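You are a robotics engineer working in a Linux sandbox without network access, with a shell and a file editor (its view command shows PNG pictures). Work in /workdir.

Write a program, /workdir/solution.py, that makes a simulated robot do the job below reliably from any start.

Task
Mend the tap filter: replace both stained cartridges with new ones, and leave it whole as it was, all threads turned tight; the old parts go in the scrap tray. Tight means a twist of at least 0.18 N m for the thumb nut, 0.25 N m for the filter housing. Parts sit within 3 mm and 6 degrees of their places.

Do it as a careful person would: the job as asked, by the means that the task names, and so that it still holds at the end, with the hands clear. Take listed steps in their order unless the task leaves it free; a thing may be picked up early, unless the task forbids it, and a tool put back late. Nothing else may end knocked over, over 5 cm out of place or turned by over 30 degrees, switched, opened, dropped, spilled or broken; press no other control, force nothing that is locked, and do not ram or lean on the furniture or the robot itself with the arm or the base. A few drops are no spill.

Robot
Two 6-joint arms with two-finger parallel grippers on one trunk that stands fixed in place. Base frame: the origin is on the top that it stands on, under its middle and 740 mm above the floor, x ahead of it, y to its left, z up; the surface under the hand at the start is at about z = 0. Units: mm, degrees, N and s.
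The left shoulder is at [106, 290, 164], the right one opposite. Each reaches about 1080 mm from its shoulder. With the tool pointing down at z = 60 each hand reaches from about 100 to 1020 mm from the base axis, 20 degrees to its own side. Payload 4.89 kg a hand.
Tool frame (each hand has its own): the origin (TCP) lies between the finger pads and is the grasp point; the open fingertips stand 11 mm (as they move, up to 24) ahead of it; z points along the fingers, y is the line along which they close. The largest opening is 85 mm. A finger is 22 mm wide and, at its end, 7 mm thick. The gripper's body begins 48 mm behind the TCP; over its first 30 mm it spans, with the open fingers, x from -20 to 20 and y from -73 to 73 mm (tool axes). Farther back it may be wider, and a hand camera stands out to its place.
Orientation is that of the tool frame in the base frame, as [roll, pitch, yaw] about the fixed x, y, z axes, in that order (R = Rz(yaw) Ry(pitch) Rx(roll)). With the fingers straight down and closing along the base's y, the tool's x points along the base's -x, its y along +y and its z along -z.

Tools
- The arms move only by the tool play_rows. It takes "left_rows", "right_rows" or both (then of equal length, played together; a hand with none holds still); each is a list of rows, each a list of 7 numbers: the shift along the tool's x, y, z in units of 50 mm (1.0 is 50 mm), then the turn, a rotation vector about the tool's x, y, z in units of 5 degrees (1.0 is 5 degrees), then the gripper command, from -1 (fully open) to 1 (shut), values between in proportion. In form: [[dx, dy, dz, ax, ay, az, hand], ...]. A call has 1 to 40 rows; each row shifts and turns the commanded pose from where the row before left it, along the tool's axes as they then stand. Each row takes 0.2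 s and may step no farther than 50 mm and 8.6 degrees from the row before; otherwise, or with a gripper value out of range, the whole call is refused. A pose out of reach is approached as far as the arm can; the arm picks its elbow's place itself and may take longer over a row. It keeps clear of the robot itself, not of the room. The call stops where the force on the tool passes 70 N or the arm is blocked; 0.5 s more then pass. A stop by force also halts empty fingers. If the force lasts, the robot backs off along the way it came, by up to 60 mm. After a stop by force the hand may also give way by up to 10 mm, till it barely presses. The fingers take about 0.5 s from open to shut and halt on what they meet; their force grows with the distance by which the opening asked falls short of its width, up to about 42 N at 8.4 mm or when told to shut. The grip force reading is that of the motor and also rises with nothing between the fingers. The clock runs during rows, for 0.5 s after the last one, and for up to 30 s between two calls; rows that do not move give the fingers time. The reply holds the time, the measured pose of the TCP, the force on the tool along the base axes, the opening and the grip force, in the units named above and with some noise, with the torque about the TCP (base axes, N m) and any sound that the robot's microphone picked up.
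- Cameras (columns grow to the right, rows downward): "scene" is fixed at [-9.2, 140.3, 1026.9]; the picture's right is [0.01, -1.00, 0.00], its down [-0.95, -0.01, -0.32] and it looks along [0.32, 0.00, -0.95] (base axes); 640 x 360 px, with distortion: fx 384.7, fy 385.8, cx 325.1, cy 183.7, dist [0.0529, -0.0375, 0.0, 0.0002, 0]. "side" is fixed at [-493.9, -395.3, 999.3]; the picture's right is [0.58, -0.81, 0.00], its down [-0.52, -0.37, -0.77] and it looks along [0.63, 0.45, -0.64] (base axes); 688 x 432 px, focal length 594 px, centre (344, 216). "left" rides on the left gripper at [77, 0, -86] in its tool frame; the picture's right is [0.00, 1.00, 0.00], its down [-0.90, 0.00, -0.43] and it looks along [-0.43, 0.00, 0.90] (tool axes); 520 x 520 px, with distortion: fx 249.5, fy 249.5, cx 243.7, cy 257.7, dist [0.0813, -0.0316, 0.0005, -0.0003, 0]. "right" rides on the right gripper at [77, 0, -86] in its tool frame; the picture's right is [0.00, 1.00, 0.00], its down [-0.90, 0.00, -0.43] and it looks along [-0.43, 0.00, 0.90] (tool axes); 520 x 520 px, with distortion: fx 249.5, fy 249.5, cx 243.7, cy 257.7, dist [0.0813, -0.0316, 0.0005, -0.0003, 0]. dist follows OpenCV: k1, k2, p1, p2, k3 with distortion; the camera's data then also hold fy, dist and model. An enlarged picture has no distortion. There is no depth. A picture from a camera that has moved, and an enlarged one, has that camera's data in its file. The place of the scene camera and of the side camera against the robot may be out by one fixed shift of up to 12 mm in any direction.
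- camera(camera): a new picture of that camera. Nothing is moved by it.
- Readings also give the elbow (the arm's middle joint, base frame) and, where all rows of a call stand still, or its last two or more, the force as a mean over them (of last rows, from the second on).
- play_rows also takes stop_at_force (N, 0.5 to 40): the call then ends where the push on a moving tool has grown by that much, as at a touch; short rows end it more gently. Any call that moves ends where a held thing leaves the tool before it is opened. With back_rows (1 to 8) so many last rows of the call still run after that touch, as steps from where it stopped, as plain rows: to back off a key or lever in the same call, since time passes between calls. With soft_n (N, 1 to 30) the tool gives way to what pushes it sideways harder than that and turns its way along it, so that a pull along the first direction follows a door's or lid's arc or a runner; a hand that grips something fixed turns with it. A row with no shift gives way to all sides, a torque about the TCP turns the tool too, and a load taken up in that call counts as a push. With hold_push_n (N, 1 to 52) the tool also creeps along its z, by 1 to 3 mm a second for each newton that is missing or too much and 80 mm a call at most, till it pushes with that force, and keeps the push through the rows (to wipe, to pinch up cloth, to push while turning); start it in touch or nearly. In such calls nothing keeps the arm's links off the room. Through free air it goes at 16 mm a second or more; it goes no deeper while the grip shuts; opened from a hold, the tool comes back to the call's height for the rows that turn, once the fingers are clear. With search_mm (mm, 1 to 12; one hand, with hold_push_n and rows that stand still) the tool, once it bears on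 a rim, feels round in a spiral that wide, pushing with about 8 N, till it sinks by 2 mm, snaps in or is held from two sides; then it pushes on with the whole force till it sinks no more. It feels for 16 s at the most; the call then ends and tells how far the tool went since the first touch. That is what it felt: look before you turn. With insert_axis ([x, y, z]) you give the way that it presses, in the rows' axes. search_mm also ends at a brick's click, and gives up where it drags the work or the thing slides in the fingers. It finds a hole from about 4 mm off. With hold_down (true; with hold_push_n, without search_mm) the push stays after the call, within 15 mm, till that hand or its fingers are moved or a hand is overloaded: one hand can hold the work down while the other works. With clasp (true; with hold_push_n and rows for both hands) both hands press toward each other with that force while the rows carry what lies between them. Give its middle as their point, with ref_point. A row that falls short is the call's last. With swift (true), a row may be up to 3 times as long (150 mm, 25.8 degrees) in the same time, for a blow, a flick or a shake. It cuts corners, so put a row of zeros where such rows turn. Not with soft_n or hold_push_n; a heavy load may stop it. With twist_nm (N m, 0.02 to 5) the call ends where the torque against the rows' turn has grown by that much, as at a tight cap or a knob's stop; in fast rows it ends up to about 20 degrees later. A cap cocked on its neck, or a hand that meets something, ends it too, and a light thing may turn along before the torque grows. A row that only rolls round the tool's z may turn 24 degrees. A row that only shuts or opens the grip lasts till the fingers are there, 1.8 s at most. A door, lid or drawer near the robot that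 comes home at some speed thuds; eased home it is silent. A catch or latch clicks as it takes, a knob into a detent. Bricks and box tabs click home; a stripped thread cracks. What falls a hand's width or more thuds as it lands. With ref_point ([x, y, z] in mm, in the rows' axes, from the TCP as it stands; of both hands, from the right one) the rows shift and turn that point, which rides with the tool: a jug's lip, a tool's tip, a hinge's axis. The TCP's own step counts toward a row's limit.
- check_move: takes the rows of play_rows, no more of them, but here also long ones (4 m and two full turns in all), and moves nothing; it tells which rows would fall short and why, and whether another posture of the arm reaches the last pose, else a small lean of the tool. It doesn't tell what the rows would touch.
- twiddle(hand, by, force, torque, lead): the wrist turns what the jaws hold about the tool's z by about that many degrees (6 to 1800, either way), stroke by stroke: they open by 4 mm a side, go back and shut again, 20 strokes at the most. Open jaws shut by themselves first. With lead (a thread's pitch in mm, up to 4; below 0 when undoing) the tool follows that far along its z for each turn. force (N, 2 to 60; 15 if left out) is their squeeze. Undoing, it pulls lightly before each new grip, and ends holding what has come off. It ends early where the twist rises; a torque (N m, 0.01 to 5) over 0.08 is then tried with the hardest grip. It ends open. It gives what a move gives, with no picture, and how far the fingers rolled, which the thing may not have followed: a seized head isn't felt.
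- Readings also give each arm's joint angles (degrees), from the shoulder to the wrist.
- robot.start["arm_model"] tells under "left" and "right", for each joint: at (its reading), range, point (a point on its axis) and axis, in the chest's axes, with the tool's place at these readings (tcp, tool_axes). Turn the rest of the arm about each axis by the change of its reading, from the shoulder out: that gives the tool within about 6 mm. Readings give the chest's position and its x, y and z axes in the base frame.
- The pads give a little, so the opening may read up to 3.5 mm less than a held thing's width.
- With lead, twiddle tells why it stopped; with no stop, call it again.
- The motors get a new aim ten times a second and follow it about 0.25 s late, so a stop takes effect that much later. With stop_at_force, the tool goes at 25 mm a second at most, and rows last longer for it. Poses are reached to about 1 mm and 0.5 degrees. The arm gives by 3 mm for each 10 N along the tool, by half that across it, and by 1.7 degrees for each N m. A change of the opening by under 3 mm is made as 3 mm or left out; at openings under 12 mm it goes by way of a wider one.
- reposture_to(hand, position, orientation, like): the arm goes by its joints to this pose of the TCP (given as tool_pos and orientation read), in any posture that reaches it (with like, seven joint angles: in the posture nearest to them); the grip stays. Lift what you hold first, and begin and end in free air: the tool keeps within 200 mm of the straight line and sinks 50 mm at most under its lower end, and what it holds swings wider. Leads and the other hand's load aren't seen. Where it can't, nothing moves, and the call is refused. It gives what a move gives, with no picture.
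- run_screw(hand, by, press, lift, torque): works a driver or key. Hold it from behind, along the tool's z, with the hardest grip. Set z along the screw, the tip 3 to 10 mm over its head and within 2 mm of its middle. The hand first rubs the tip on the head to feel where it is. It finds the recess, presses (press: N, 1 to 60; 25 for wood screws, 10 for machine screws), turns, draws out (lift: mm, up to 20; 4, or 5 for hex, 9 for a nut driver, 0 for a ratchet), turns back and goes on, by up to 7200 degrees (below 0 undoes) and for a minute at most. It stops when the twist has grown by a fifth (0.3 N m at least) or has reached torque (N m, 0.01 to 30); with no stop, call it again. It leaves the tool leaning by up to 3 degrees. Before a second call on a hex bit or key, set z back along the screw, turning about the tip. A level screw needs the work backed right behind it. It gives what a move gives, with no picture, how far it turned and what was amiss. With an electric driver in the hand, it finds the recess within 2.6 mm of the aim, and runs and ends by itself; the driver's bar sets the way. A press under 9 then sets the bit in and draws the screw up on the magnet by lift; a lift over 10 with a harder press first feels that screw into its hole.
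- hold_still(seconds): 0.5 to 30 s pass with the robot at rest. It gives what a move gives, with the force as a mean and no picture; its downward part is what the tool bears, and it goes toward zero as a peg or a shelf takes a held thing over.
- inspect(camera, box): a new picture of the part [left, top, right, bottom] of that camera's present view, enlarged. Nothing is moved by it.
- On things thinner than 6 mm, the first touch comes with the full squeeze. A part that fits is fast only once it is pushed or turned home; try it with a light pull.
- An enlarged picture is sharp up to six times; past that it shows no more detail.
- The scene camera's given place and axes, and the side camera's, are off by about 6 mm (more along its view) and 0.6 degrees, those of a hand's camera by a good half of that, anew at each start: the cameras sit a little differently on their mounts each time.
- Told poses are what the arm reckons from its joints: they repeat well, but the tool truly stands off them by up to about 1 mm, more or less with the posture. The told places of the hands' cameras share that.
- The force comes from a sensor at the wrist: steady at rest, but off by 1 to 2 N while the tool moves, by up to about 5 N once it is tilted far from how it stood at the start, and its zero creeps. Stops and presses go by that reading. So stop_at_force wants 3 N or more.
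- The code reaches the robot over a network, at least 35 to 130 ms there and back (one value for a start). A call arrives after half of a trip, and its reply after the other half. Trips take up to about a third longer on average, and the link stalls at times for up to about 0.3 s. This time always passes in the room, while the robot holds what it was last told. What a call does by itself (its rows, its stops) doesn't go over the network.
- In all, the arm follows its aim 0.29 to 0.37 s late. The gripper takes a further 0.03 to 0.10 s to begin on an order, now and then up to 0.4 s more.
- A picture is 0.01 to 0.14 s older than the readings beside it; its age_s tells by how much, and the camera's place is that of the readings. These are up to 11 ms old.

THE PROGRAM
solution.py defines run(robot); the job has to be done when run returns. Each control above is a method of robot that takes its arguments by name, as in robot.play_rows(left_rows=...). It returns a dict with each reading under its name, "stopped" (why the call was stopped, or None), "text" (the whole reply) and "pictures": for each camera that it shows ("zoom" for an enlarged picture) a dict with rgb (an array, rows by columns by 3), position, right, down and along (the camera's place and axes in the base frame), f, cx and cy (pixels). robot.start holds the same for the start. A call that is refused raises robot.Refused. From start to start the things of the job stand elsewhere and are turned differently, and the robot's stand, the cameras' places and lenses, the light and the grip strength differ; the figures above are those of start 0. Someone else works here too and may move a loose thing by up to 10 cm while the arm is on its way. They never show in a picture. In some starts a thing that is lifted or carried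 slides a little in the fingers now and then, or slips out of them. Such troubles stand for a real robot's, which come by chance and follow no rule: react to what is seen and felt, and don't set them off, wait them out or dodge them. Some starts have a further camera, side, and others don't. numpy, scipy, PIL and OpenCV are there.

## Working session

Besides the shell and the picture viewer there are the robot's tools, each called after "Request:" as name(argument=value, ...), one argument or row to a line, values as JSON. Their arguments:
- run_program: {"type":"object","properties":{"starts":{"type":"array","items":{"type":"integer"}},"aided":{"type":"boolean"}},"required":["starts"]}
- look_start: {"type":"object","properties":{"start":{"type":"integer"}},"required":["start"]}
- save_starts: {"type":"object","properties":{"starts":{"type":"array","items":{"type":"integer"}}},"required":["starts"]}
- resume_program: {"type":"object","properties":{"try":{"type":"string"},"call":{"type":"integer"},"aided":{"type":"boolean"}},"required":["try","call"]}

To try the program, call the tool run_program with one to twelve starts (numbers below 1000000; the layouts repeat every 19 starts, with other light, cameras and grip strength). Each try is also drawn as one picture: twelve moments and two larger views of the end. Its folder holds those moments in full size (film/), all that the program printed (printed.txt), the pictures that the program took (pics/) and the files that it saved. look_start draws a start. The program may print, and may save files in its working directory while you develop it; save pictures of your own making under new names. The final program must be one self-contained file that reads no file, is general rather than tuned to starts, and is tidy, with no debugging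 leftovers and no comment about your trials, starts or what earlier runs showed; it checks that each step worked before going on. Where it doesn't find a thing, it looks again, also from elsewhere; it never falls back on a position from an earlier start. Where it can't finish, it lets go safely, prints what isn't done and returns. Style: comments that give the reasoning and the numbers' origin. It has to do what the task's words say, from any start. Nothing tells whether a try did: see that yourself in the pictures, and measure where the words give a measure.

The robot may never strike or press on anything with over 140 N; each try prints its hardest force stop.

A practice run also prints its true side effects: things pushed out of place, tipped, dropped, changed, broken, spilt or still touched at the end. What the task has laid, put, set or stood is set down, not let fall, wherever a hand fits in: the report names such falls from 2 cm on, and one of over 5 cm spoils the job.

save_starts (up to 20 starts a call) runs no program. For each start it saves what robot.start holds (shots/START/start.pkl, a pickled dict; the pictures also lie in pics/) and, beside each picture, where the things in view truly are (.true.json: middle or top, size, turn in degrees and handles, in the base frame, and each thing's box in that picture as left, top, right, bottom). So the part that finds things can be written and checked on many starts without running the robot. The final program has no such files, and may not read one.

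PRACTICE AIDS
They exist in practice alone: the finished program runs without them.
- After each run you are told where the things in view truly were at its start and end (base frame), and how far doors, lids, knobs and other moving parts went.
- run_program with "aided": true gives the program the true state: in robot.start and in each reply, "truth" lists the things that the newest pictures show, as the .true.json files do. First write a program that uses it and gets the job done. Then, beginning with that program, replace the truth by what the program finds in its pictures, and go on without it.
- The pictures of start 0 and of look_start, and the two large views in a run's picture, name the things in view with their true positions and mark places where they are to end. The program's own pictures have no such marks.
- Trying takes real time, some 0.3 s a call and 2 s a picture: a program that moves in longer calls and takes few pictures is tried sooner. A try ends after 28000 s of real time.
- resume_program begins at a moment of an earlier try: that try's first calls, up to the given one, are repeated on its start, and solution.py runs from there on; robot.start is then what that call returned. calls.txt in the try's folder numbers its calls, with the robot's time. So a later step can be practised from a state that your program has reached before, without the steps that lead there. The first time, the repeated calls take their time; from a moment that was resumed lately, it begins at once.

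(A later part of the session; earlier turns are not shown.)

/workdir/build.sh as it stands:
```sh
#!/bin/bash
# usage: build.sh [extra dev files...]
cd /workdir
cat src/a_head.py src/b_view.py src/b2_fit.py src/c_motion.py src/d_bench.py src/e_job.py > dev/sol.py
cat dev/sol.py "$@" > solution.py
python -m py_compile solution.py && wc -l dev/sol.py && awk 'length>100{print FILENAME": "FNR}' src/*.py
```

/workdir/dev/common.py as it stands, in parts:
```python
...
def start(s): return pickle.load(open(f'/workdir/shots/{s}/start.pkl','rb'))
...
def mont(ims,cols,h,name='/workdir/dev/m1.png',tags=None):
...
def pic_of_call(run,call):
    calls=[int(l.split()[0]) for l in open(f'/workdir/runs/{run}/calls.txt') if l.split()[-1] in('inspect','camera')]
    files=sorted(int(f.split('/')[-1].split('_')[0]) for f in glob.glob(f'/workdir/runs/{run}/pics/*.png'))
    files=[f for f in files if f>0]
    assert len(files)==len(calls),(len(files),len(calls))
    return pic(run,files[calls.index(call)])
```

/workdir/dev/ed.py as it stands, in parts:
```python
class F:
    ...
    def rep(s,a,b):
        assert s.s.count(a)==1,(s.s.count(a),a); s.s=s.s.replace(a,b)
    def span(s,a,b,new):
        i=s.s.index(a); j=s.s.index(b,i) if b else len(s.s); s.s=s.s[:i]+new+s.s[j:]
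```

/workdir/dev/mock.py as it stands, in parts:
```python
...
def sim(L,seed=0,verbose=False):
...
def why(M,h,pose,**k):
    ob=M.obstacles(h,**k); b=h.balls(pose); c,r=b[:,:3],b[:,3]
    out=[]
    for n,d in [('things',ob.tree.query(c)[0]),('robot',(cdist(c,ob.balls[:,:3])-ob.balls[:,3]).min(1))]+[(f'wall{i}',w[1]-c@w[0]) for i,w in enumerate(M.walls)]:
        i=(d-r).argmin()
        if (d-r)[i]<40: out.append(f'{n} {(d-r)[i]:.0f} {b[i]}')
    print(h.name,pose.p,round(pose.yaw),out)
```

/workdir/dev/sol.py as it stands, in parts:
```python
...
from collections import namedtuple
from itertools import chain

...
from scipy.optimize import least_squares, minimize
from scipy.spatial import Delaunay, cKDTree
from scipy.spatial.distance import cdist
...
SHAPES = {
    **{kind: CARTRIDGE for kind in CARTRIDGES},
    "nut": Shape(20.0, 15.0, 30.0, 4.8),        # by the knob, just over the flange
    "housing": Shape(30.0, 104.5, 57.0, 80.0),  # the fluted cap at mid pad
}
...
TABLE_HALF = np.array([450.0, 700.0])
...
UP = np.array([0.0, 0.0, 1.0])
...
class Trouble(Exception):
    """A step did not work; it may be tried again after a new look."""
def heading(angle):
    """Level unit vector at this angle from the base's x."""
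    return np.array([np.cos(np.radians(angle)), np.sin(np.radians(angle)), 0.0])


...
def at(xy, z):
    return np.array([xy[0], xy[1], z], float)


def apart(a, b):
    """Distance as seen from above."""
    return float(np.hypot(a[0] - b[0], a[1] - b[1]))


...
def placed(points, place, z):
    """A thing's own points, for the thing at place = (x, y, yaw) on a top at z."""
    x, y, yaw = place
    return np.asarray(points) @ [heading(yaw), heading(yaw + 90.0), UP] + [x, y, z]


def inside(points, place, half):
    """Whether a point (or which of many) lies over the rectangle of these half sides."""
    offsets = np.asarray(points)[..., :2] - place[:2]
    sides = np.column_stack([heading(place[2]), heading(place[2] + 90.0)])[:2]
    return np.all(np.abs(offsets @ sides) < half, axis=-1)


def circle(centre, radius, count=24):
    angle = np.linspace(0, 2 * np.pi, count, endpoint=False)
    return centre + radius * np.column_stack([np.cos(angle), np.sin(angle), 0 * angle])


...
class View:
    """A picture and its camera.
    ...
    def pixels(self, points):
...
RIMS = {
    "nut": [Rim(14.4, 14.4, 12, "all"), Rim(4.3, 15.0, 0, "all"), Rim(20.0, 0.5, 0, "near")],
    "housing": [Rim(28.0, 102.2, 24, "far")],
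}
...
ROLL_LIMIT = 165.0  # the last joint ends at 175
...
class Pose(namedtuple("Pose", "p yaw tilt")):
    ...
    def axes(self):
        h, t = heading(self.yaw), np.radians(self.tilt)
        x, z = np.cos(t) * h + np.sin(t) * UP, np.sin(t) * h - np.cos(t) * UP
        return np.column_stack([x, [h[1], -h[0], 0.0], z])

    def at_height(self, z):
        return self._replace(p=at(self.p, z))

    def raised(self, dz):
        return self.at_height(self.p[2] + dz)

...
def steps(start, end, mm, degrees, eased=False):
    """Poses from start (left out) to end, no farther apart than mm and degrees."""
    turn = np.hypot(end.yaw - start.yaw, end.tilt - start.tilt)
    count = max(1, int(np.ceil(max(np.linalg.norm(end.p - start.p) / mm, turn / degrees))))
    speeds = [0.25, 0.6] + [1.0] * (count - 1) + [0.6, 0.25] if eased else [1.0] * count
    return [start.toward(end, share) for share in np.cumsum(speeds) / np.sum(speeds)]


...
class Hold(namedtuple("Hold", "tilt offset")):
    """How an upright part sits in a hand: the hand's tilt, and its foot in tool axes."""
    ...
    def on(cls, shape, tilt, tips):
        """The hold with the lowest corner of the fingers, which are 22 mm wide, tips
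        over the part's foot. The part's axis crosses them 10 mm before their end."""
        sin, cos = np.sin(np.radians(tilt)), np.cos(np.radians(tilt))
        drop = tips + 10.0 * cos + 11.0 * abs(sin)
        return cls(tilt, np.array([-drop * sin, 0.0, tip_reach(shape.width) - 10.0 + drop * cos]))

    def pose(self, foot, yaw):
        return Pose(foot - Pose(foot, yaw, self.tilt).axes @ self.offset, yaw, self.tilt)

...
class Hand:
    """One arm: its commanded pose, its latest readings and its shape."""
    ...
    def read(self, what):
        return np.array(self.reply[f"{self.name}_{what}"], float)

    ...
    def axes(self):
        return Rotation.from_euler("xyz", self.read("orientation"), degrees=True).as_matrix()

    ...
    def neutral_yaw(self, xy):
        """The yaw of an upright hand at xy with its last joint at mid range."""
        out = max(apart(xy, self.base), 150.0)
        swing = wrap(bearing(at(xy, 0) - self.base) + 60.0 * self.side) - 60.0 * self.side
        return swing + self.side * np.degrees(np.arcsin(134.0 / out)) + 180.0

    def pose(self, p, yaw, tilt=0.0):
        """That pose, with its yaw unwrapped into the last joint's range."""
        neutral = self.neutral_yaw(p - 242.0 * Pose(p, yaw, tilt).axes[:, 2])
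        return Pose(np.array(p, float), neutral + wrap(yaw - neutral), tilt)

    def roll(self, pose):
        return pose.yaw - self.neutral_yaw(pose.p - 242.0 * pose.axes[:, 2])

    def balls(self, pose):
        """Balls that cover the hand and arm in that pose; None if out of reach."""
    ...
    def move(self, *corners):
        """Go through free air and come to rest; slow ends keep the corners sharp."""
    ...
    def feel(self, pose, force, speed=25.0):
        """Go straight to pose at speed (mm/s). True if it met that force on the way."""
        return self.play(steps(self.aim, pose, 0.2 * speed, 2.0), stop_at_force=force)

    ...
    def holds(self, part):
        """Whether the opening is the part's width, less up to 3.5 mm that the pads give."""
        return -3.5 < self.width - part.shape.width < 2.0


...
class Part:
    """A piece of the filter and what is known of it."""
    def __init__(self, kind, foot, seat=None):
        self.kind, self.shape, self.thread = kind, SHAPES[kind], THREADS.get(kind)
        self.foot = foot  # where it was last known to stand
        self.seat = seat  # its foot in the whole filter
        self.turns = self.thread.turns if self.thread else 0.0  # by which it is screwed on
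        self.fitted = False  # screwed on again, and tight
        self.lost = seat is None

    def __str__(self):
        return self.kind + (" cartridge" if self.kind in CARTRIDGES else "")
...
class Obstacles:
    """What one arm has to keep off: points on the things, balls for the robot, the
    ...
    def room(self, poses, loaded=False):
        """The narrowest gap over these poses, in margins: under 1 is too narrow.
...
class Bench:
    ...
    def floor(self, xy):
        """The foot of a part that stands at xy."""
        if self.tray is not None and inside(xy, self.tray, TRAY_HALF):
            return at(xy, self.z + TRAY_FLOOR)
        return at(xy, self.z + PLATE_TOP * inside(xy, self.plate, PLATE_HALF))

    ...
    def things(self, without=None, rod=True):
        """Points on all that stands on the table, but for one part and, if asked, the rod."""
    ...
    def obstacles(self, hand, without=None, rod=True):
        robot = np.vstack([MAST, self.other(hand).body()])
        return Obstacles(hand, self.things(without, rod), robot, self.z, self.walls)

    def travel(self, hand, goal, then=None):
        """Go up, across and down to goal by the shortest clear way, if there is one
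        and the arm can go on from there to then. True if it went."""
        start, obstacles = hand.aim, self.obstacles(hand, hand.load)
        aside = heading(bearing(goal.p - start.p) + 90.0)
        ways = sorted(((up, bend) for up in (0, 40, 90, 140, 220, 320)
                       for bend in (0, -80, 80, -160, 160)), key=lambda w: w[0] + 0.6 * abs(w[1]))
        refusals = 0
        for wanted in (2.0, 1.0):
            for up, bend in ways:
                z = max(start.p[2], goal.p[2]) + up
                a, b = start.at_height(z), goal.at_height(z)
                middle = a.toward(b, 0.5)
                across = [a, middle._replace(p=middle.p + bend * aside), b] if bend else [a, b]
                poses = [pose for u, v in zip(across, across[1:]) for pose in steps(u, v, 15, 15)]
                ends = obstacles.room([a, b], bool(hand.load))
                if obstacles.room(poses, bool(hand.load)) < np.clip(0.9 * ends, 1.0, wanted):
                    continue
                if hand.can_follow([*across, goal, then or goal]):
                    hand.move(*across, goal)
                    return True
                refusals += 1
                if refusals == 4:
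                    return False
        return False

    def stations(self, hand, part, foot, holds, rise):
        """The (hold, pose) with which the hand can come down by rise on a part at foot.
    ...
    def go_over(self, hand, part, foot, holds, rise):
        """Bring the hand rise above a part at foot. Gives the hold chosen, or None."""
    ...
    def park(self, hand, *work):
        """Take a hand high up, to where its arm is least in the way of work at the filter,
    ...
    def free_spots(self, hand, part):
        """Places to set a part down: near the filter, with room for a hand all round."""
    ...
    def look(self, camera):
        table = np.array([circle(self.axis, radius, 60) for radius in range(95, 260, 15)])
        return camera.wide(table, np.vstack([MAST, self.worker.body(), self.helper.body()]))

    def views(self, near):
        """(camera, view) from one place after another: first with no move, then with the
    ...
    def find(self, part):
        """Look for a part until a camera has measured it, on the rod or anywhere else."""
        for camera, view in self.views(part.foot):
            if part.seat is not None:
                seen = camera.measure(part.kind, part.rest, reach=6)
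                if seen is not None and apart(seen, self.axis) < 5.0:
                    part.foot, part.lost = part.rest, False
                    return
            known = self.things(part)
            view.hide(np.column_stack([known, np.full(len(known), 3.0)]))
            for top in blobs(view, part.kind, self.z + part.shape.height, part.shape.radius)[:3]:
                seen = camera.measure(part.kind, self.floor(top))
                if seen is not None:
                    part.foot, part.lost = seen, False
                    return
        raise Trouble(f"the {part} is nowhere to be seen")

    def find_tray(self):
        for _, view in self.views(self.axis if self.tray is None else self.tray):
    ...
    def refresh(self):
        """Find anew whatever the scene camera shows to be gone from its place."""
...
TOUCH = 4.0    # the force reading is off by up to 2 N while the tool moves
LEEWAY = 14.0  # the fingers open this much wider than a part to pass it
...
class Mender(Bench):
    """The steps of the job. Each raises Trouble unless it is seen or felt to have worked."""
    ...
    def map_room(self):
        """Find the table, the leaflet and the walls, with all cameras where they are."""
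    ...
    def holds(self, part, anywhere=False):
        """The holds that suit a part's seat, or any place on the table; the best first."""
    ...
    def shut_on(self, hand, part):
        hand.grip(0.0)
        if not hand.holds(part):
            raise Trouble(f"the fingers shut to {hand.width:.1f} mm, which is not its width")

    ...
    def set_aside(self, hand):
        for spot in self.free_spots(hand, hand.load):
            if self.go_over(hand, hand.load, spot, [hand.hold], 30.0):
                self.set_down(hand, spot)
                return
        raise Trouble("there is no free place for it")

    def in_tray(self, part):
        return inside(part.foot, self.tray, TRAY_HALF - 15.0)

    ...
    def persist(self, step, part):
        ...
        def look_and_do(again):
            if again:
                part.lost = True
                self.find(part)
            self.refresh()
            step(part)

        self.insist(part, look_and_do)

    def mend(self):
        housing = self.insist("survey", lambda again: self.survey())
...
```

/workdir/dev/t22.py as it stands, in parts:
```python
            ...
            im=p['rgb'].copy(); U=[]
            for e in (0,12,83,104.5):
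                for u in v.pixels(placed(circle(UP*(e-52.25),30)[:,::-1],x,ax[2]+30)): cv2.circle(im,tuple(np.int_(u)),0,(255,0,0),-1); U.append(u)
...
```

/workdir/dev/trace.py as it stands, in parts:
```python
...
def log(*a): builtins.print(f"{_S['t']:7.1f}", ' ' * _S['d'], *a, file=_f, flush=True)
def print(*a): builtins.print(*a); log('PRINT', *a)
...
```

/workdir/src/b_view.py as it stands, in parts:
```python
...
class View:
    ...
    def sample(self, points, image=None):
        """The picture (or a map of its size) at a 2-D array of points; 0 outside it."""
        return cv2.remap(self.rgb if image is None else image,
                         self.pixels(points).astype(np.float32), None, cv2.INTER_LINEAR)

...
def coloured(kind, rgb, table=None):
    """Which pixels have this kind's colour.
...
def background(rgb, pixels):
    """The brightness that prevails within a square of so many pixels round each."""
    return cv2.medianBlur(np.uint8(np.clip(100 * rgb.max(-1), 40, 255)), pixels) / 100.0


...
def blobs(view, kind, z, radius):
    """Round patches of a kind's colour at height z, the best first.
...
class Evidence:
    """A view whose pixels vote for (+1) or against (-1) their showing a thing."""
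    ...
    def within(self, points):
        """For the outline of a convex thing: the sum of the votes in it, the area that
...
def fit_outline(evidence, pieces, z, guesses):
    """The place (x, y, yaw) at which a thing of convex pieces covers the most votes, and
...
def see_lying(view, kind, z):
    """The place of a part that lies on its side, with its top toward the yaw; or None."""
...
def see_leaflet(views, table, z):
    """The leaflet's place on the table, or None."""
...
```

```bash
cd /workdir && for r in 012 015 016; do for d in runs/${r}_*; do echo -n "$(basename $d): "; grep -h "PRINT Trouble" $d/out.txt 2>/dev/null | grep -E "left the tool|slipped|askew|not where|not between" | sed -E 's/.*with the ([a-z ]+): (stopped in row [0-9]+ \([a-z ]+\): )?(.{22}).*/\1:\3/' | sort | uniq -c | tr '\n' ';'; echo; done; done
cd dev && cat > t23.py <<'E'
from sol import *
from common import *
ims=[];tags=[]
for r,c0,ax,c in (('016_start20',372,(314,100,-4),(329,-385)),('016_start19',440,(219,102,-7),(519,-91))):
    calls=[int(l.split()[0]) for l in open(f'../runs/{r}/calls.txt') if l.split()[-1]=='camera']
    n=0
    for k in [k for k in calls if k>=c0][:22]:
        p=pic_of_call(r,k); v=View(p,np.zeros(6))
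        U=v.pixels(np.vstack([circle(at(c,ax[2]+z),70) for z in (0,60)]))
        lo=np.int_(U.min(0)); hi=np.int_(U.max(0))
        if (lo<-20).any() or (hi>np.array(p['rgb'].shape[1::-1])+20).any(): continue
        lo=np.maximum(lo,0)
        if n<9: ims.append(p['rgb'][lo[1]:hi[1],lo[0]:hi[0]]); tags.append(f"{k} {p['name']}"); n+=1
mont(ims,6,250,tags=tags)
E
python t23.py
```

```text
012_start0:       5 nut:the held thing left th;
012_start13: 
012_start15: 
012_start3:       6 new cartridge:it sits askew in the f;
015_start11: 
015_start19: 
015_start22: 
015_start23:       6 new cartridge:it sits askew in the f;
015_start32: 
015_start34:       6 new cartridge:it is not between the ;
015_start35:       1 new cartridge:it is not where it was;
015_start6: 
016_start19:       1 housing:the held thing left th;      1 nut:the held thing left th;
016_start20:       1 housing:it is not where it was;
016_start21: 
016_start22:       1 new cartridge:it is not where it was;
016_start23:       1 housing:it is not where it was;      1 nut:it sits askew in the f;
016_start24: 
016_start26: 
016_start27:       1 new cartridge:it is not where it was;
016_start28:       1 housing:it is not between the ;
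016_start29: 
016_start34: 
016_start6: 
```

View /workdir/dev/m1.png

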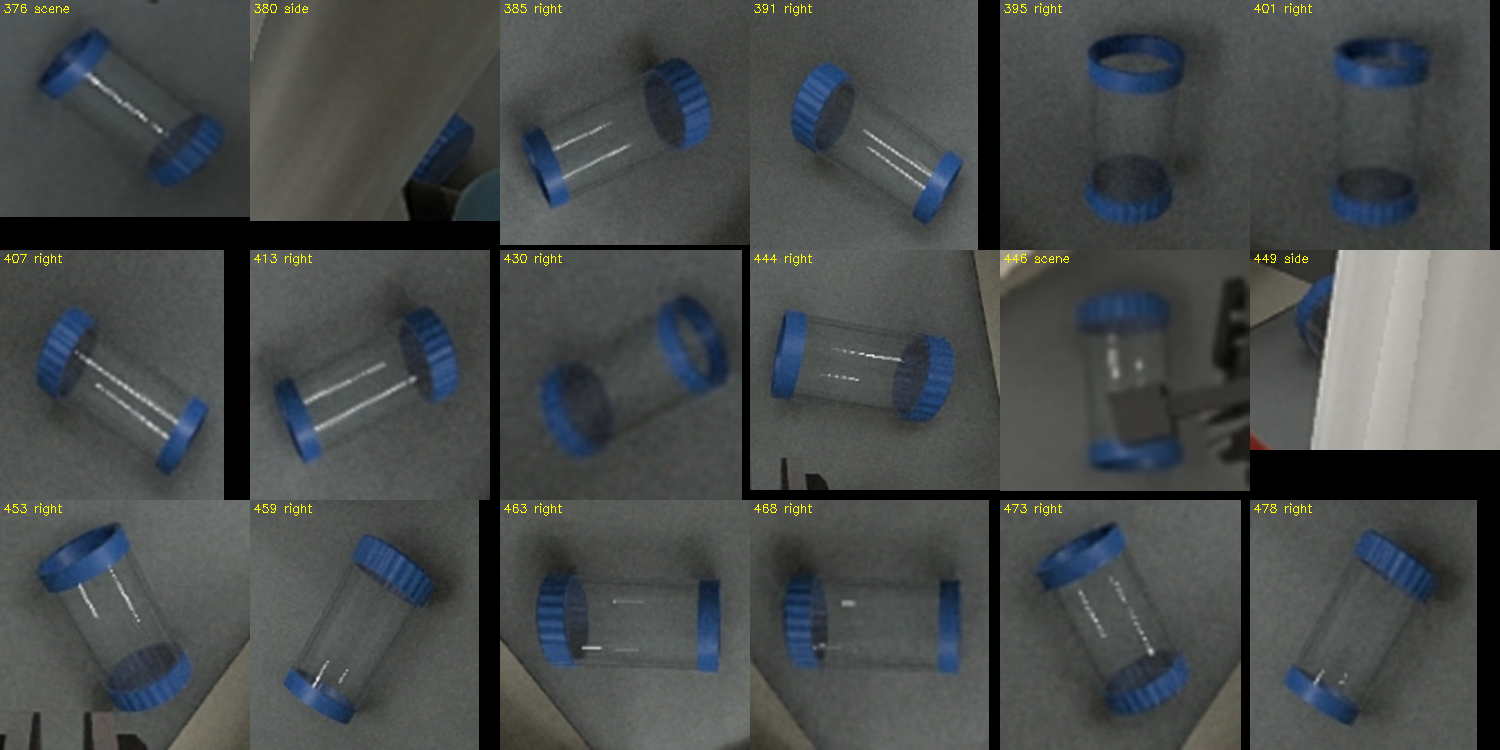

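```bash
cd /workdir/dev && cat ed.py && python - <<'E'
from ed import F
with F('b_view') as f:
    f.span('def see_lying(view, kind, z):','def see_leaflet(','''def see_lying(view, kind, z):
    """The place of a part that lies on its side, with its top toward the yaw; or None."""
    shape = SHAPES[kind]
    end, z = shape.height / 2, z + shape.radius

    def hoop(x, count=24):
        return circle(UP * x, shape.radius, count)[:, ::-1]

    # The housing is blue for about 15 mm at either end, and clear between.
    bands = [(-end, 15.0 - end), (end - 15.0, end)] if kind == "housing" else [(-end, end)]
    pieces = [np.vstack([hoop(x) for x in band]) for band in bands]
    guesses = [(*(patch - np.mean(bands[-1]) * heading(yaw))[:2], yaw)
               for patch in blobs(view, kind, z, 0.7 * shape.radius)[:2]
               for yaw in range(0, 360, 20)]
    if not guesses:
        return None
    own = coloured(kind, view.rgb, background(view.rgb, 121))
    evidence = Evidence(view, np.where(own, 1.0, -0.5))  # the hole shows what is behind
    place, _ = fit_outline([evidence], pieces, z, guesses)
    for piece in pieces:  # a larger outline gains on a larger thing, but loses on the part
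        won, _, area = evidence.within(placed(piece, place, z))
        larger = evidence.within(placed(1.6 * piece - 0.6 * piece.mean(0), place, z))[0]
        if won < 0.3 * area + max(larger, 0.0):
            return None

    def fluting(x):
        points = placed(hoop(x, 240), place, z)
        sight = view.position - points.mean(0)
        facing = (points - points.mean(0)) @ sight / np.linalg.norm(sight) > shape.radius / 2
        tone = np.log(view.sample(points[None])[0, :, 2] + 0.2)
        return abs(np.fft.fft(facing * (tone - np.roll(tone, 5)))[RIMS[kind][0].flutes])

    if kind == "housing" and fluting(7.0 - end) > fluting(end - 7.0):  # only the cap is fluted
        place[2] += 180.0
    return place


''')
E
cd .. && ./build.sh dev/trace.py && cd dev && sed -n 1,3p ed.py >/dev/null; sed -i 's/res.append(f"{p\[.name.\]\[:2\]}{x}")/res.append(f"{p[chr(110)+chr(97)+chr(109)+chr(101)][:2]}{None if x is None else np.r_[x[:2],x[2]%360].round()}")/; s/(0,12,83,104.5)/(0,89,95,100,104.5)/' t22.py && time python t22.py; grep -n "def see_leaflet" -B3 ../src/b_view.py
```

```text
class F:
    def __init__(s,n): s.p='/workdir/src/'+n+'.py'; s.s=open(s.p).read()
    def __enter__(s): return s
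    def __exit__(s,e,*a):
        if e is None: open(s.p,'w').write(s.s)
    def rep(s,a,b):
        assert s.s.count(a)==1,(s.s.count(a),a); s.s=s.s.replace(a,b)
    def span(s,a,b,new):
        i=s.s.index(a); j=s.s.index(b,i) if b else len(s.s); s.s=s.s[:i]+new+s.s[j:]
1586 dev/sol.py
ri[ 331. -379.  234.] sc[ 334. -388.  232.] siNone ri[ 329. -380.  235.] ri[ 335. -384.  234.] riNone riNone ri[ 334. -384.  233.] ri[ 328. -381.  235.] riNone riNone riNone riNone riNone riNone ri[ 327. -380.  232.] ri[ 332. -381.  232.] ri[ 329. -385.  232.] sc[ 334. -388.  232.] siNone riNone leNone
ri[513. -94.  49.] sc[515. -94.  48.] siNone ri[515. -97.  49.] ri[515. -90.  47.] ri[521. -92.  45.] ri[522. -91.  45.] ri[516. -97.  48.] ri[515. -89.  47.] ri[510. -89.  49.] ri[515. -96.  50.] riNone riNone ri[518. -94. 228.] riNone ri[511. -90.  49.] riNone sc[515. -93.  48.] siNone ri[516. -98.  47.] leNone ri[516. -98.  46.]
218-    return place
219-
220-
221:def see_leaflet(views, table, z):
real	0m10.051s
user	0m9.631s
sys	0m0.614s
```

```bash
cd /workdir/dev && cat > t24.py <<'E'
import sol,sys,types,os
from sol import *
from common import *
from mock import why
def one(s):
    st=dict(start(s)); rb=types.SimpleNamespace(start=st,camera=lambda camera:st,Refused=KeyError)
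    def play(h,poses,**k):
        h.aim=poses[-1]; h.sent=h.aim.p,h.aim.axes
        h.reply=dict(h.reply); h.reply[h.name+'_tool_pos']=h.aim.p; h.reply[h.name+'_orientation']=Rotation.from_matrix(h.aim.axes).as_euler('xyz',degrees=True); return False
    Hand.play=play; Hand.can_follow=lambda *a:True
    M=Mender(rb); M.map_room()
    r=[M.obstacles(h).room([h.aim]) for h in (M.helper,M.worker)]
    if min(r)<2:
        print(s,np.round(r,1),M.table.round(),len(M.walls))
        for h in (M.helper,M.worker): why(M,h,h.aim); why(M,h,h.aim.at_height(400))
    try: M.park(M.helper); M.park(M.worker)
    except Trouble as t: print(s,'FAIL',t)
from multiprocessing import Pool
with Pool(2) as p: p.map(one,sorted(int(x) for x in os.listdir('../shots')))
E
time python t24.py
```

```text
14 [-1.  7.] [299. 109.  12.] 3
left [610. 413. 375.] 180 ['wall0 -4 [648. 413. 483.  30.]']
left [610. 413. 400.] 180 ['wall0 -4 [648. 413. 508.  30.]']
right [ 549. -115.  350.] 180 []
right [ 549. -115.  400.] 180 []
21 [-4.  7.] [279. 156.  12.] 3
left [598. 531. 324.] 180 ['wall0 -27 [636. 531. 432.  30.]']
left [598. 531. 400.] 180 ['wall0 -27 [636. 531. 508.  30.]']
right [475.  -7. 413.] 180 []
right [475.  -7. 400.] 180 []
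21 FAIL the left hand cannot get out of the way
79 [7. 2.] [322. 137. 330.] 3
left [564. 458. 316.] 180 []
left [564. 458. 400.] 180 []
right [557. -67. 313.] 180 ['wall0 22 [ 514. -223.  555.   62.]']
right [557. -67. 400.] 180 ['wall0 22 [ 514. -223.  642.   62.]']
real	1m6.272s
user	1m59.863s
sys	0m2.437s
```

```bash
cd /workdir/dev && python - <<'E'
from ed import F
with F('a_head') as f:
    f.rep('from scipy.spatial import Delaunay, cKDTree','from scipy.spatial import cKDTree')
with F('d_bench') as f:
    f.rep('''        return Obstacles(hand, self.things(without, rod), robot, self.z, self.walls)
''','''        # An arm may start nearer to a wall than it would go itself; it then goes no nearer.
        own = hand.balls(hand.aim)
        walls = [(direction, max(distance, *(own[:, :3] @ direction + 1.15 * own[:, 3] + 3.0)))
                 for direction, distance in self.walls]
        return Obstacles(hand, self.things(without, rod), robot, self.z, walls)
''')
    f.rep('''        self.lost = seat is None
''','''        self.lost = seat is None
        self.lying = None  # its place (x, y, yaw of its top) while it lies on its side
''')
    f.rep('''        """Look for a part until a camera has measured it, on the rod or anywhere else."""
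        for camera''','''        """Look for a part until a camera has measured it, on the rod or anywhere else.
        If it stands nowhere, it may have toppled."""
        part.lying, views = None, []
        for camera''')
    f.rep('''                    return
        raise Trouble(f"the {part} is nowhere to be seen")
''','''                    return
            views.append(view)
        places = [see_lying(view, part.kind, self.z) for view in views]
        places = [place for place in places if place is not None]
        if not places:
            raise Trouble(f"the {part} is nowhere to be seen")
        part.lying = min(places, key=lambda a: sum(min(apart(a, b), 30.0) for b in places))
        part.foot = self.floor(part.lying)
''')
with F('e_job') as f:
    f.rep('''    def in_tray(self, part):''','''    def take_lying(self, hand, part):
        """Grip a toppled part so that a quarter turn about the line on which the fingers
        close brings it upright. False if out of reach."""
        shape, rise = part.shape, 170.0  # at that height it swings clear of the filter
        self.park(self.other(hand), part.foot)
        hand.opening = shape.width + 1.5 * LEEWAY
        if not self.go_over(hand, part, part.foot + UP * (rise - shape.tips),
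                            self.holds(part, anywhere=True), 1.0):
            return False
        place = see_lying(self.look(hand.camera), part.kind, part.foot[2], part.lying)
        if place is None:
            raise Trouble("it does not lie where it was seen")

        obstacles = self.obstacles(hand, part)
        ends = (0.0,) if part.thread else (0.0, 180.0)  # a cartridge's faces are alike
        for tilt, end in product((50.0, -40.0, 65.0, 80.0), ends):
            hold, top = Hold.on(shape, tilt, shape.tips), place[2] + end
            foot = self.floor(place) + UP * shape.radius - heading(top) * shape.height / 2
            before = hold._replace(tilt=tilt - np.copysign(90.0, tilt))
            low = hand.pose(*before.pose(foot, top + 180.0 * (tilt < 0)))
            if (obstacles.room(steps(low.raised(rise), low, 15.0, 90.0)) >= 1.0
                    and any(self.stations(hand, part, spot, [hold], 30.0)
                            for spot in self.free_spots(hand, part))
                    and self.travel(hand, low.raised(rise), then=low)):
                hand.move(low.raised(shape.radius + 25.0))
                if hand.feel(low, TOUCH + 1.0):
                    raise Trouble("the fingers met something on their way down")
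                self.shut_on(hand, part)
                hand.load, hand.hold, part.lying, part.lost = part, hold, None, False
                hand.move(low.raised(rise))
                return True
        return False

    def stand_up(self, part):
        for hand in (self.worker, self.helper):
            if self.take_lying(hand, part):
                self.set_aside(hand)
                return
        raise Trouble(f"the {part} lies on its side where neither hand can take it")

    def in_tray(self, part):''')
    f.rep('''            self.refresh()
            step(part)
''','''            self.refresh()
            for other in self.parts:
                if other.lying is not None and not (other.kind == "stained" and self.in_tray(other)):
                    self.stand_up(other)
            step(part)
''')
with F('a_head') as f:
    f.rep('from itertools import chain','from itertools import chain, product')
with F('b_view') as f:
    f.rep('def see_lying(view, kind, z):','def see_lying(view, kind, z, before=None):')
    f.rep('''    guesses = [(*(patch - np.mean(bands[-1]) * heading(yaw))[:2], yaw)
               for patch in blobs(view, kind, z, 0.7 * shape.radius)[:2]
               for yaw in range(0, 360, 20)]
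''','''    guesses = [(*(patch - np.mean(bands[-1]) * heading(yaw))[:2], yaw)
               for patch in blobs(view, kind, z, 0.7 * shape.radius)[:3]
               if before is None or apart(patch, before) < shape.height + 15.0
               for yaw in range(0, 360, 20)]
''')
E
cd .. && ./build.sh dev/trace.py && cd dev && sed -i "s/sorted(int(x) for x in os.listdir('..\/shots')))/[14,21,79])/" t24.py && python t24.py | grep -E "FAIL|^[0-9]"
cat > t25.py <<'E'
# planning test: toppled parts at random places
import mock,sol,sys
from sol import *
def job(L):
    _,M=mock.sim(L); rng=np.random.default_rng(L); out=[]
    M.park(M.worker)
    for kind in ('housing',)*5+('new',)*3:
        while True:
            c=M.axis+heading(rng.uniform(0,360))*rng.uniform(100,400); y=rng.uniform(0,360)
            pts=np.vstack([M.things(),circle(np.zeros(3),47),circle(M.worker.base,110),circle(M.helper.base,110)])
            if np.hypot(*(pts-c)[:,:2].T).min()>(75 if kind=='housing' else 50) and c[0]>80 and inside(c,M.table,TABLE_HALF-80) and not inside(c,M.leaflet,np.array([200,230])): break
        p=Part(kind,c,c); p.lying=np.r_[c[:2],y]; sol.see_lying=lambda *a:np.r_[c[:2],y]; M.parts.append(p)
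        M.worker.hold=M.helper.hold=None
        try: M.stand_up(p); h=M.worker if M.worker.hold else M.helper; out.append(f'{h.name[0]}{h.hold.tilt:.0f}')
        except Trouble as t: out.append(f'FAIL[{kind} {c[:2]} {y:.0f} {str(t)[-20:]}]'); M.worker.load=M.helper.load=None
        M.parts.pop()
        try: M.park(M.worker); M.park(M.helper)
        except Trouble as t: out.append('PARKFAIL'); break
    return f'L{L} '+' '.join(out)
from multiprocessing import Pool
with Pool(2) as p:
    for r in p.imap(job,range(19)): print(r)
E
time python t25.py
```

```text
1643 dev/sol.py
src/e_job.py: 454
14 [1. 7.] [299. 109.  12.] 3
79 [7. 2.] [322. 137. 330.] 3
21 [1. 7.] [279. 156.  12.] 3multiprocessing.pool.RemoteTraceback: 
"""
Traceback (most recent call last):
  File "/workdir/dev/t25.py", line 17, in job
    try: M.park(M.worker); M.park(M.helper)
         ~~~~~~^^^^^^^^^^
  File "/workdir/dev/sol.py", line 1030, in park
    for pose in sorted(poses + [hand.aim.at_height(HIGH_Z)], key=cost):
                ~~~~~~^^^^^^^^^^^^^^^^^^^^^^^^^^^^^^^^^^^^^^^^^^^^^^^^
  File "/workdir/dev/sol.py", line 1021, in cost
    gaps = (cdist(work, balls[:, :2]) - balls[:, 3]).min(1)
                        ~~~~~^^^^^^^
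TypeError: 'NoneType' object is not subscriptable
"""

The above exception was the direct cause of the following exception:

Traceback (most recent call last):
  File "/workdir/dev/t25.py", line 22, in <module>
    for r in p.imap(job,range(19)): print(r)
             ~~~~~~^^^^^^^^^^^^^^^
TypeError: 'NoneType' object is not subscriptable

real	0m10.705s
user	0m20.177s
sys	0m0.185s
```

```bash
cd /workdir/dev && python - <<'E'
from ed import F
with F('c_motion') as f:
    f.span('    def joints(self, pose):','    def neutral_yaw','''    def joints(self, pose):
        """Elbow, the three wrist joints, the direction of the shoulder's offset, and
        whether the arm can take the pose at all."""
        z = pose.axes[:, 2]
        wrist3 = pose.p - 242.0 * z
        inward = heading(self.neutral_yaw(wrist3) + 90.0 * self.side)
        link = self.side * np.cross(inward, z)
        wrist2 = wrist3 - 100.0 * link / np.linalg.norm(link)
        wrist1 = wrist2 - 127.0 * inward
        chord = wrist1 - 7.0 * inward - self.base
        length = np.clip(np.linalg.norm(chord), 50.0, 816.0)
        along = (425.0 ** 2 - 392.0 ** 2 + length ** 2) / (2 * length)
        across = self.side * np.cross(inward, chord) * np.sqrt(425.0 ** 2 - along ** 2)
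        elbow = self.base + 7.0 * inward + (chord * along + across) / length
        reached = apart(wrist3, self.base) > 150.0 and 100.0 < length < 805.0
        return elbow, wrist1, wrist2, wrist3, inward, reached

''')
    f.rep('''        """Balls that cover the hand and arm in that pose; None if out of reach."""
        joints = self.joints(pose)
        if joints is None:
            return None
        elbow, wrist1, wrist2, wrist3, inward = joints
''','''        """Balls that cover the hand and arm in that pose."""
        elbow, wrist1, wrist2, wrist3, inward, _ = self.joints(pose)
''')
with F('d_bench') as f:
    f.rep('''            balls = self.hand.balls(pose)
            if balls is None or abs(self.hand.roll(pose)) > ROLL_LIMIT + 5.0:
                return -np.inf
''','''            if abs(self.hand.roll(pose)) > ROLL_LIMIT + 5.0 or not self.hand.joints(pose)[-1]:
                return -np.inf
            balls = self.hand.balls(pose)
''')
with F('e_job') as f:
    f.rep('''            for other in self.parts:
                if other.lying is not None and not (other.kind == "stained" and self.in_tray(other)):
                    self.stand_up(other)
''','''            for other in self.parts:
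                scrapped = other.kind == "stained" and self.in_tray(other)
                if other.lying is not None and not scrapped:
                    self.stand_up(other)
''')
E
cd .. && ./build.sh dev/trace.py && cd dev && time python t25.py
```

```text
1636 dev/sol.py
L0 l50 l50 FAIL[housing [144. 226.] 162 her hand can take it] l50 r80 r50 PARKFAIL
L1 r50 FAIL[housing [366. 271.] 270 her hand can take it] r65 r50 PARKFAIL
L2 FAIL[housing [105. 239.] 125 her hand can take it] r80 l80 r50 l50 l50 FAIL[new [275. 311.] 168 her hand can take it] r50
L3 r50 r65 l80 l50 FAIL[housing [201. 253.] 70 her hand can take it] l-40 FAIL[new [196. -29.] 212 her hand can take it] FAIL[new [136. 107.] 178 her hand can take it]
L4 r50 r50 r65 FAIL[housing [196. 160.] 81 her hand can take it] FAIL[housing [175. 172.] 53 her hand can take it] r50 l-40 l-40
L5 FAIL[housing [179. 172.] 18 her hand can take it] FAIL[housing [126. 172.] 117 her hand can take it] r65 l80 r65 PARKFAIL
L6 r-40 l50 l80 l50 l-40 l50 l50 FAIL[new [155. 121.] 212 her hand can take it]
L7 r50 PARKFAIL
L8 r80 r80 FAIL[housing [161. 126.] 213 her hand can take it] r50 PARKFAIL
L9 l80 l65 r-40 r50 l80 r50 FAIL[new [311.  53.] 282 her hand can take it] r50
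L10 r50 FAIL[housing [166. 238.] 165 her hand can take it] r80 r50 r80 FAIL[new [120. -21.] 67 her hand can take it] r-40 r-40 PARKFAIL
L11 FAIL[housing [191. -16.] 184 her hand can take it] FAIL[housing [248. -26.] 50 her hand can take it] l80 PARKFAIL
L12 r50 r80 r80 r50 r50 r50 r50 r-40
L13 r50 l80 l50 l65 l50 l-40 l50 PARKFAIL
L14 r65 FAIL[housing [101.  84.] 234 her hand can take it] r50 r50 l50 r50 l50 r50
L15 FAIL[housing [ 174. -119.] 124 her hand can take it] r80 r50 r50 FAIL[housing [115.  42.] 238 her hand can take it] r50 l50 FAIL[new [137. -94.] 268 her hand can take it]
L16 l50 r65 PARKFAIL
L17 r50 l80 FAIL[housing [ 94. 153.] 227 her hand can take it] FAIL[housing [547. 427.] 6 her hand can take it] FAIL[housing [221. 311.] 123 her hand can take it] FAIL[new [104. -18.] 83 her hand can take it] l50 r50
L18 FAIL[housing [  91. -116.] 171 her hand can take it] r80 FAIL[housing [162. 241.] 339 her hand can take it] FAIL[housing [ 101. -123.] 147 her hand can take it] FAIL[housing [ 149. -156.] 239 her hand can take it] r-40 r-40 l50
real	3m16.693s
user	6m0.428s
sys	0m1.014s
```

```bash
cd /workdir/dev && python - <<'E'
from ed import F
with F('e_job') as f:
    f.span('''        for tilt, end in product((50.0, -40.0, 65.0, 80.0), ends):''','''            if (obstacles.room(steps(low''','''        for tilt, end in product((50.0, -40.0, 70.0, 90.0), ends):
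            hold, top = Hold.on(shape, tilt, shape.tips), place[2] + end
            foot = self.floor(place) + UP * shape.radius - heading(top) * shape.height / 2
            before = hold._replace(tilt=tilt - np.copysign(90.0, tilt))
            low = hand.pose(*before.pose(foot, top + 180.0 * (tilt < 0)))
            # The table limits the lean; a part that is set on its edge tips the rest of the way.
            hold = hold._replace(tilt=min(tilt, 85.0 if part.kind == "housing" else 50.0))
''')
with F('d_bench') as f:
    f.span('''                z = max(start.p[2], goal.p[2]) + up''','''                middle = a.toward''','''                a, b = (end.at_height(max(end.p[2], top + up)) for end in (start, goal))
''')
    f.span('''        ways = sorted(((up, bend)''','''        refusals = 0''','''        top = max(start.p[2], goal.p[2])
        ways = sorted(product((0, 40, 90, 140, 220, 320, -100, -200), (0, -80, 80, -160, 160)),
                      key=lambda way: abs(way[0]) + 0.6 * abs(way[1]))
''')
s=open('t25.py').read()
s=s.replace("c=M.axis+heading(rng.uniform(0,360))*rng.uniform(100,400)","sp=next(M.free_spots(M.worker,Part(kind,M.axis))); c=sp+(M.axis-sp)*max(0,rng.uniform(-1,1))+heading(rng.uniform(0,360))*rng.uniform(0,130)")
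s=s.replace("        while True:","        M.park(M.helper)\n        while True:").replace("out.append('PARKFAIL')","out.append(f'PARKFAIL {t} {M.worker.aim} {M.helper.aim}')")
open('t25.py','w').write(s)
E
cd .. && ./build.sh dev/trace.py && cd dev && time python t25.py
```

```text
1638 dev/sol.py
L0 FAIL[housing [212. 281.] 353 her hand can take it] FAIL[housing [222. 276.] 202 her hand can take it] l85 r50 FAIL[housing [ 514. -189.] 356 her hand can take it] r-40 r50 r50
L1 r85 l50 r50 r85 r85 r50 r50 r50
L2 r85 r-40 r50 r50 FAIL[housing [132.  70.] 57 her hand can take it] r50 r50 l50
L3 l70 r85 r50 FAIL[housing [ 469. -221.] 113 her hand can take it] r85 r-40 r50 l50
L4 FAIL[housing [142. 220.] 29 her hand can take it] FAIL[housing [104. 236.] 63 her hand can take it] r50 r50 r85 r-40 r50 r50
L5 FAIL[housing [164.  80.] 50 her hand can take it] FAIL[housing [195. 190.] 333 her hand can take it] r85 l85 FAIL[housing [150.  94.] 24 her hand can take it] l50 FAIL[new [192.  69.] 38 her hand can take it] r50
L6 r70 r50 r50 r85 l85 l50 r50 r50
L7 r50 r85 r70 r50 l85 r50 r50 r50
L8 r85 l85 l85 FAIL[housing [121.  83.] 233 her hand can take it] l85 r50 r50 r-40
L9 r85 r50 r50 r50 FAIL[housing [207. 136.] 22 her hand can take it] r50 r50 r50
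L10 FAIL[housing [240. 266.] 246 her hand can take it] FAIL[housing [  92. -114.] 117 her hand can take it] r50 FAIL[housing [172. -48.] 176 her hand can take it] r70 r50 r50 r50
L11 r50 r50 r50 l70 r50 r50 r50 r50
L12 r85 FAIL[housing [363.  90.] 163 her hand can take it] r85 r50 r50 r50 r50 r-40
L13 l50 FAIL[housing [133.   1.] 147 her hand can take it] l50 l70 l-40 l50 l50 l50
L14 r50 r50 r50 r50 r50 r50 r50 r50
L15 r50 FAIL[housing [163. 210.] 340 her hand can take it] r50 r50 FAIL[housing [210. 106.] 62 her hand can take it] r-40 r50 r50
L16 r50 r70 r70 FAIL[housing [ 342. -412.] 72 her hand can take it] l85 r50 l50 l50
L17 l85 FAIL[housing [221.  48.] 64 her hand can take it] FAIL[housing [141.  47.] 163 her hand can take it] r85 FAIL[housing [139.  33.] 176 her hand can take it] r-40 r50 r50
L18 r85 r70 r85 r85 FAIL[housing [ 524. -223.] 86 her hand can take it] r50 l50 r-40
real	4m47.819s
user	9m7.418s
sys	0m0.914s
```

```bash
cd /workdir/dev && cat > t26.py <<'E'
import mock,sol,sys
from sol import *
C={0:[(212,281,353),(222,276,202),(514,-189,356)],2:[(132,70,57)],3:[(469,-221,113)],4:[(142,220,29)],5:[(164,80,50),(195,190,333)],9:[(207,136,22)],10:[(240,266,246),(172,-48,176)],12:[(363,90,163)],15:[(163,210,340),(210,106,62)],16:[(342,-412,72)],17:[(221,48,64)],18:[(524,-223,86)]}
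for L,cs in C.items():
    _,M=mock.sim(L)
    for x,y,yaw in cs:
        c=np.array([x,y,M.z]); p=Part('housing',c,c); sh=p.shape; print('L',L,M.axis[:2],'at',x,y,yaw)
        for h in (M.worker,M.helper):
            M.park(h); M.park(M.other(h),c); h.opening=78
            hold=Hold.on(sh,90,sh.tips); low=h.pose(*hold._replace(tilt=0).pose(c+UP*30-heading(yaw)*52,yaw))
            print('   roll',round(h.roll(low)),h.joints(low)[-1],end=' '); mock.why(M,h,low)
E
python t26.py | sed -E 's/ +/ /g' | cut -c1-170
```

```text
L 0 [219. 102.] at 212 281 353
 roll 109 True right [251. 276. 35.] 353 []
 roll 176 True left [251. 276. 35.] 353 []
L 0 [219. 102.] at 222 276 202
 roll -46 True right [186. 261. 35.] 202 ['robot -28 [108. 230. 135. 30.]']
 roll 32 True left [186. 261. 35.] 202 []
L 0 [219. 102.] at 514 -189 356
 roll 165 True right [ 553. -192. 35.] 356 ['wall0 1 [ 637. -198. 135. 30.]']
 roll -143 True left [ 553. -192. 35.] -4 ['things -32 [562. -30. 277. 62.]', 'wall0 1 [ 637. -198. 135. 30.]']
L 2 [226. 141.] at 132 70 57
 roll 172 True right [153. 103. 35.] 417 ['things -18 [199. 173. 135. 30.]']
 roll -73 True left [153. 103. 35.] 57 ['things -18 [199. 173. 135. 30.]']
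L 3 [286. 161.] at 469 -221 113
 roll -81 True right [ 454. -185. 35.] 113 ['things 1 [ 421. -108. 135. 30.]']
 roll -21 True left [ 454. -185. 35.] 113 ['things -33 [446. -54. 277. 62.]']
L 4 [284. 240.] at 142 220 29
 roll 141 True right [176. 239. 35.] 389 ['things -7 [250. 280. 135. 30.]']
 roll -132 True left [176. 239. 35.] 29 ['things -7 [250. 280. 135. 30.]']
L 5 [274. 110.] at 164 80 50
 roll 168 True right [189. 110. 35.] 410 ['things 3 [228. 77. 101. 24.]']
 roll -86 True left [189. 110. 35.] 50 ['things 3 [228. 77. 101. 24.]']
L 5 [274. 110.] at 195 190 333
 roll 92 True right [230. 172. 35.] 333 ['things -20 [305. 134. 135. 30.]']
 roll -178 True left [230. 172. 35.] -27 ['things -20 [305. 134. 135. 30.]']
L 9 [350. 158.] at 207 136 22
 roll 143 True right [243. 151. 35.] 382 ['things -22 [321. 182. 135. 30.]']
 roll -126 True left [243. 151. 35.] 22 ['things -22 [321. 182. 135. 30.]']
L 10 [243. 116.] at 240 266 246
 roll 2 True right [224. 230. 35.] 246 ['things 5 [190. 154. 135. 30.]', 'robot 37 [210. 200. 277. 62.]']
 roll 83 True left [224. 230. 35.] 246 ['things 5 [190. 154. 135. 30.]']
L 10 [243. 116.] at 172 -48 176
 roll -62 True right [133. -45. 35.] 176 ['robot -0 [ 49. -39. 135. 30.]']
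 roll 61 True left [133. -45. 35.] 176 ['robot -0 [ 49. -39. 135. 30.]']
L 12 [252. 172.] at 363 90 163
 roll -67 True right [326. 101. 35.] 163 ['things -13 [245. 126. 135. 30.]']
 roll 14 True left [326. 101. 35.] 163 ['things -13 [245. 126. 135. 30.]']
L 15 [295. 204.] at 163 210 340
 roll 95 True right [200. 197. 35.] 340 ['things -20 [279. 168. 135. 30.]']
 roll -173 True left [200. 197. 35.] -20 ['things -20 [279. 168. 135. 30.]']
L 15 [295. 204.] at 210 106 62
 roll -178 True right [228. 140. 35.] 62 ['things -26 [268. 215. 135. 30.]']
 roll -83 True left [228. 140. 35.] 62 ['things -26 [268. 215. 135. 30.]']
L 16 [212. 96.] at 342 -412 72
 roll -90 True right [ 354. -375. 35.] 72 ['things -7 [ 380. -295. 135. 30.]']
 roll -47 True left [ 354. -375. 35.] 72 ['things -7 [ 380. -295. 135. 30.]', 'robot 36 [117. 38. 388. 70.]']
L 17 [277. 170.] at 221 48 64
 roll -172 True right [238. 83. 35.] 64 ['things -25 [275. 159. 135. 30.]']
 roll -74 True left [238. 83. 35.] 64 ['things -25 [275. 159. 135. 30.]']
L 18 [259. 99.] at 524 -223 86
 roll -106 True right [ 527. -184. 35.] 86 ['things 6 [ 533. -100. 135. 30.]']
 roll -52 True left [ 527. -184. 35.] 86 ['things -4 [538. -23. 277. 62.]']
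```

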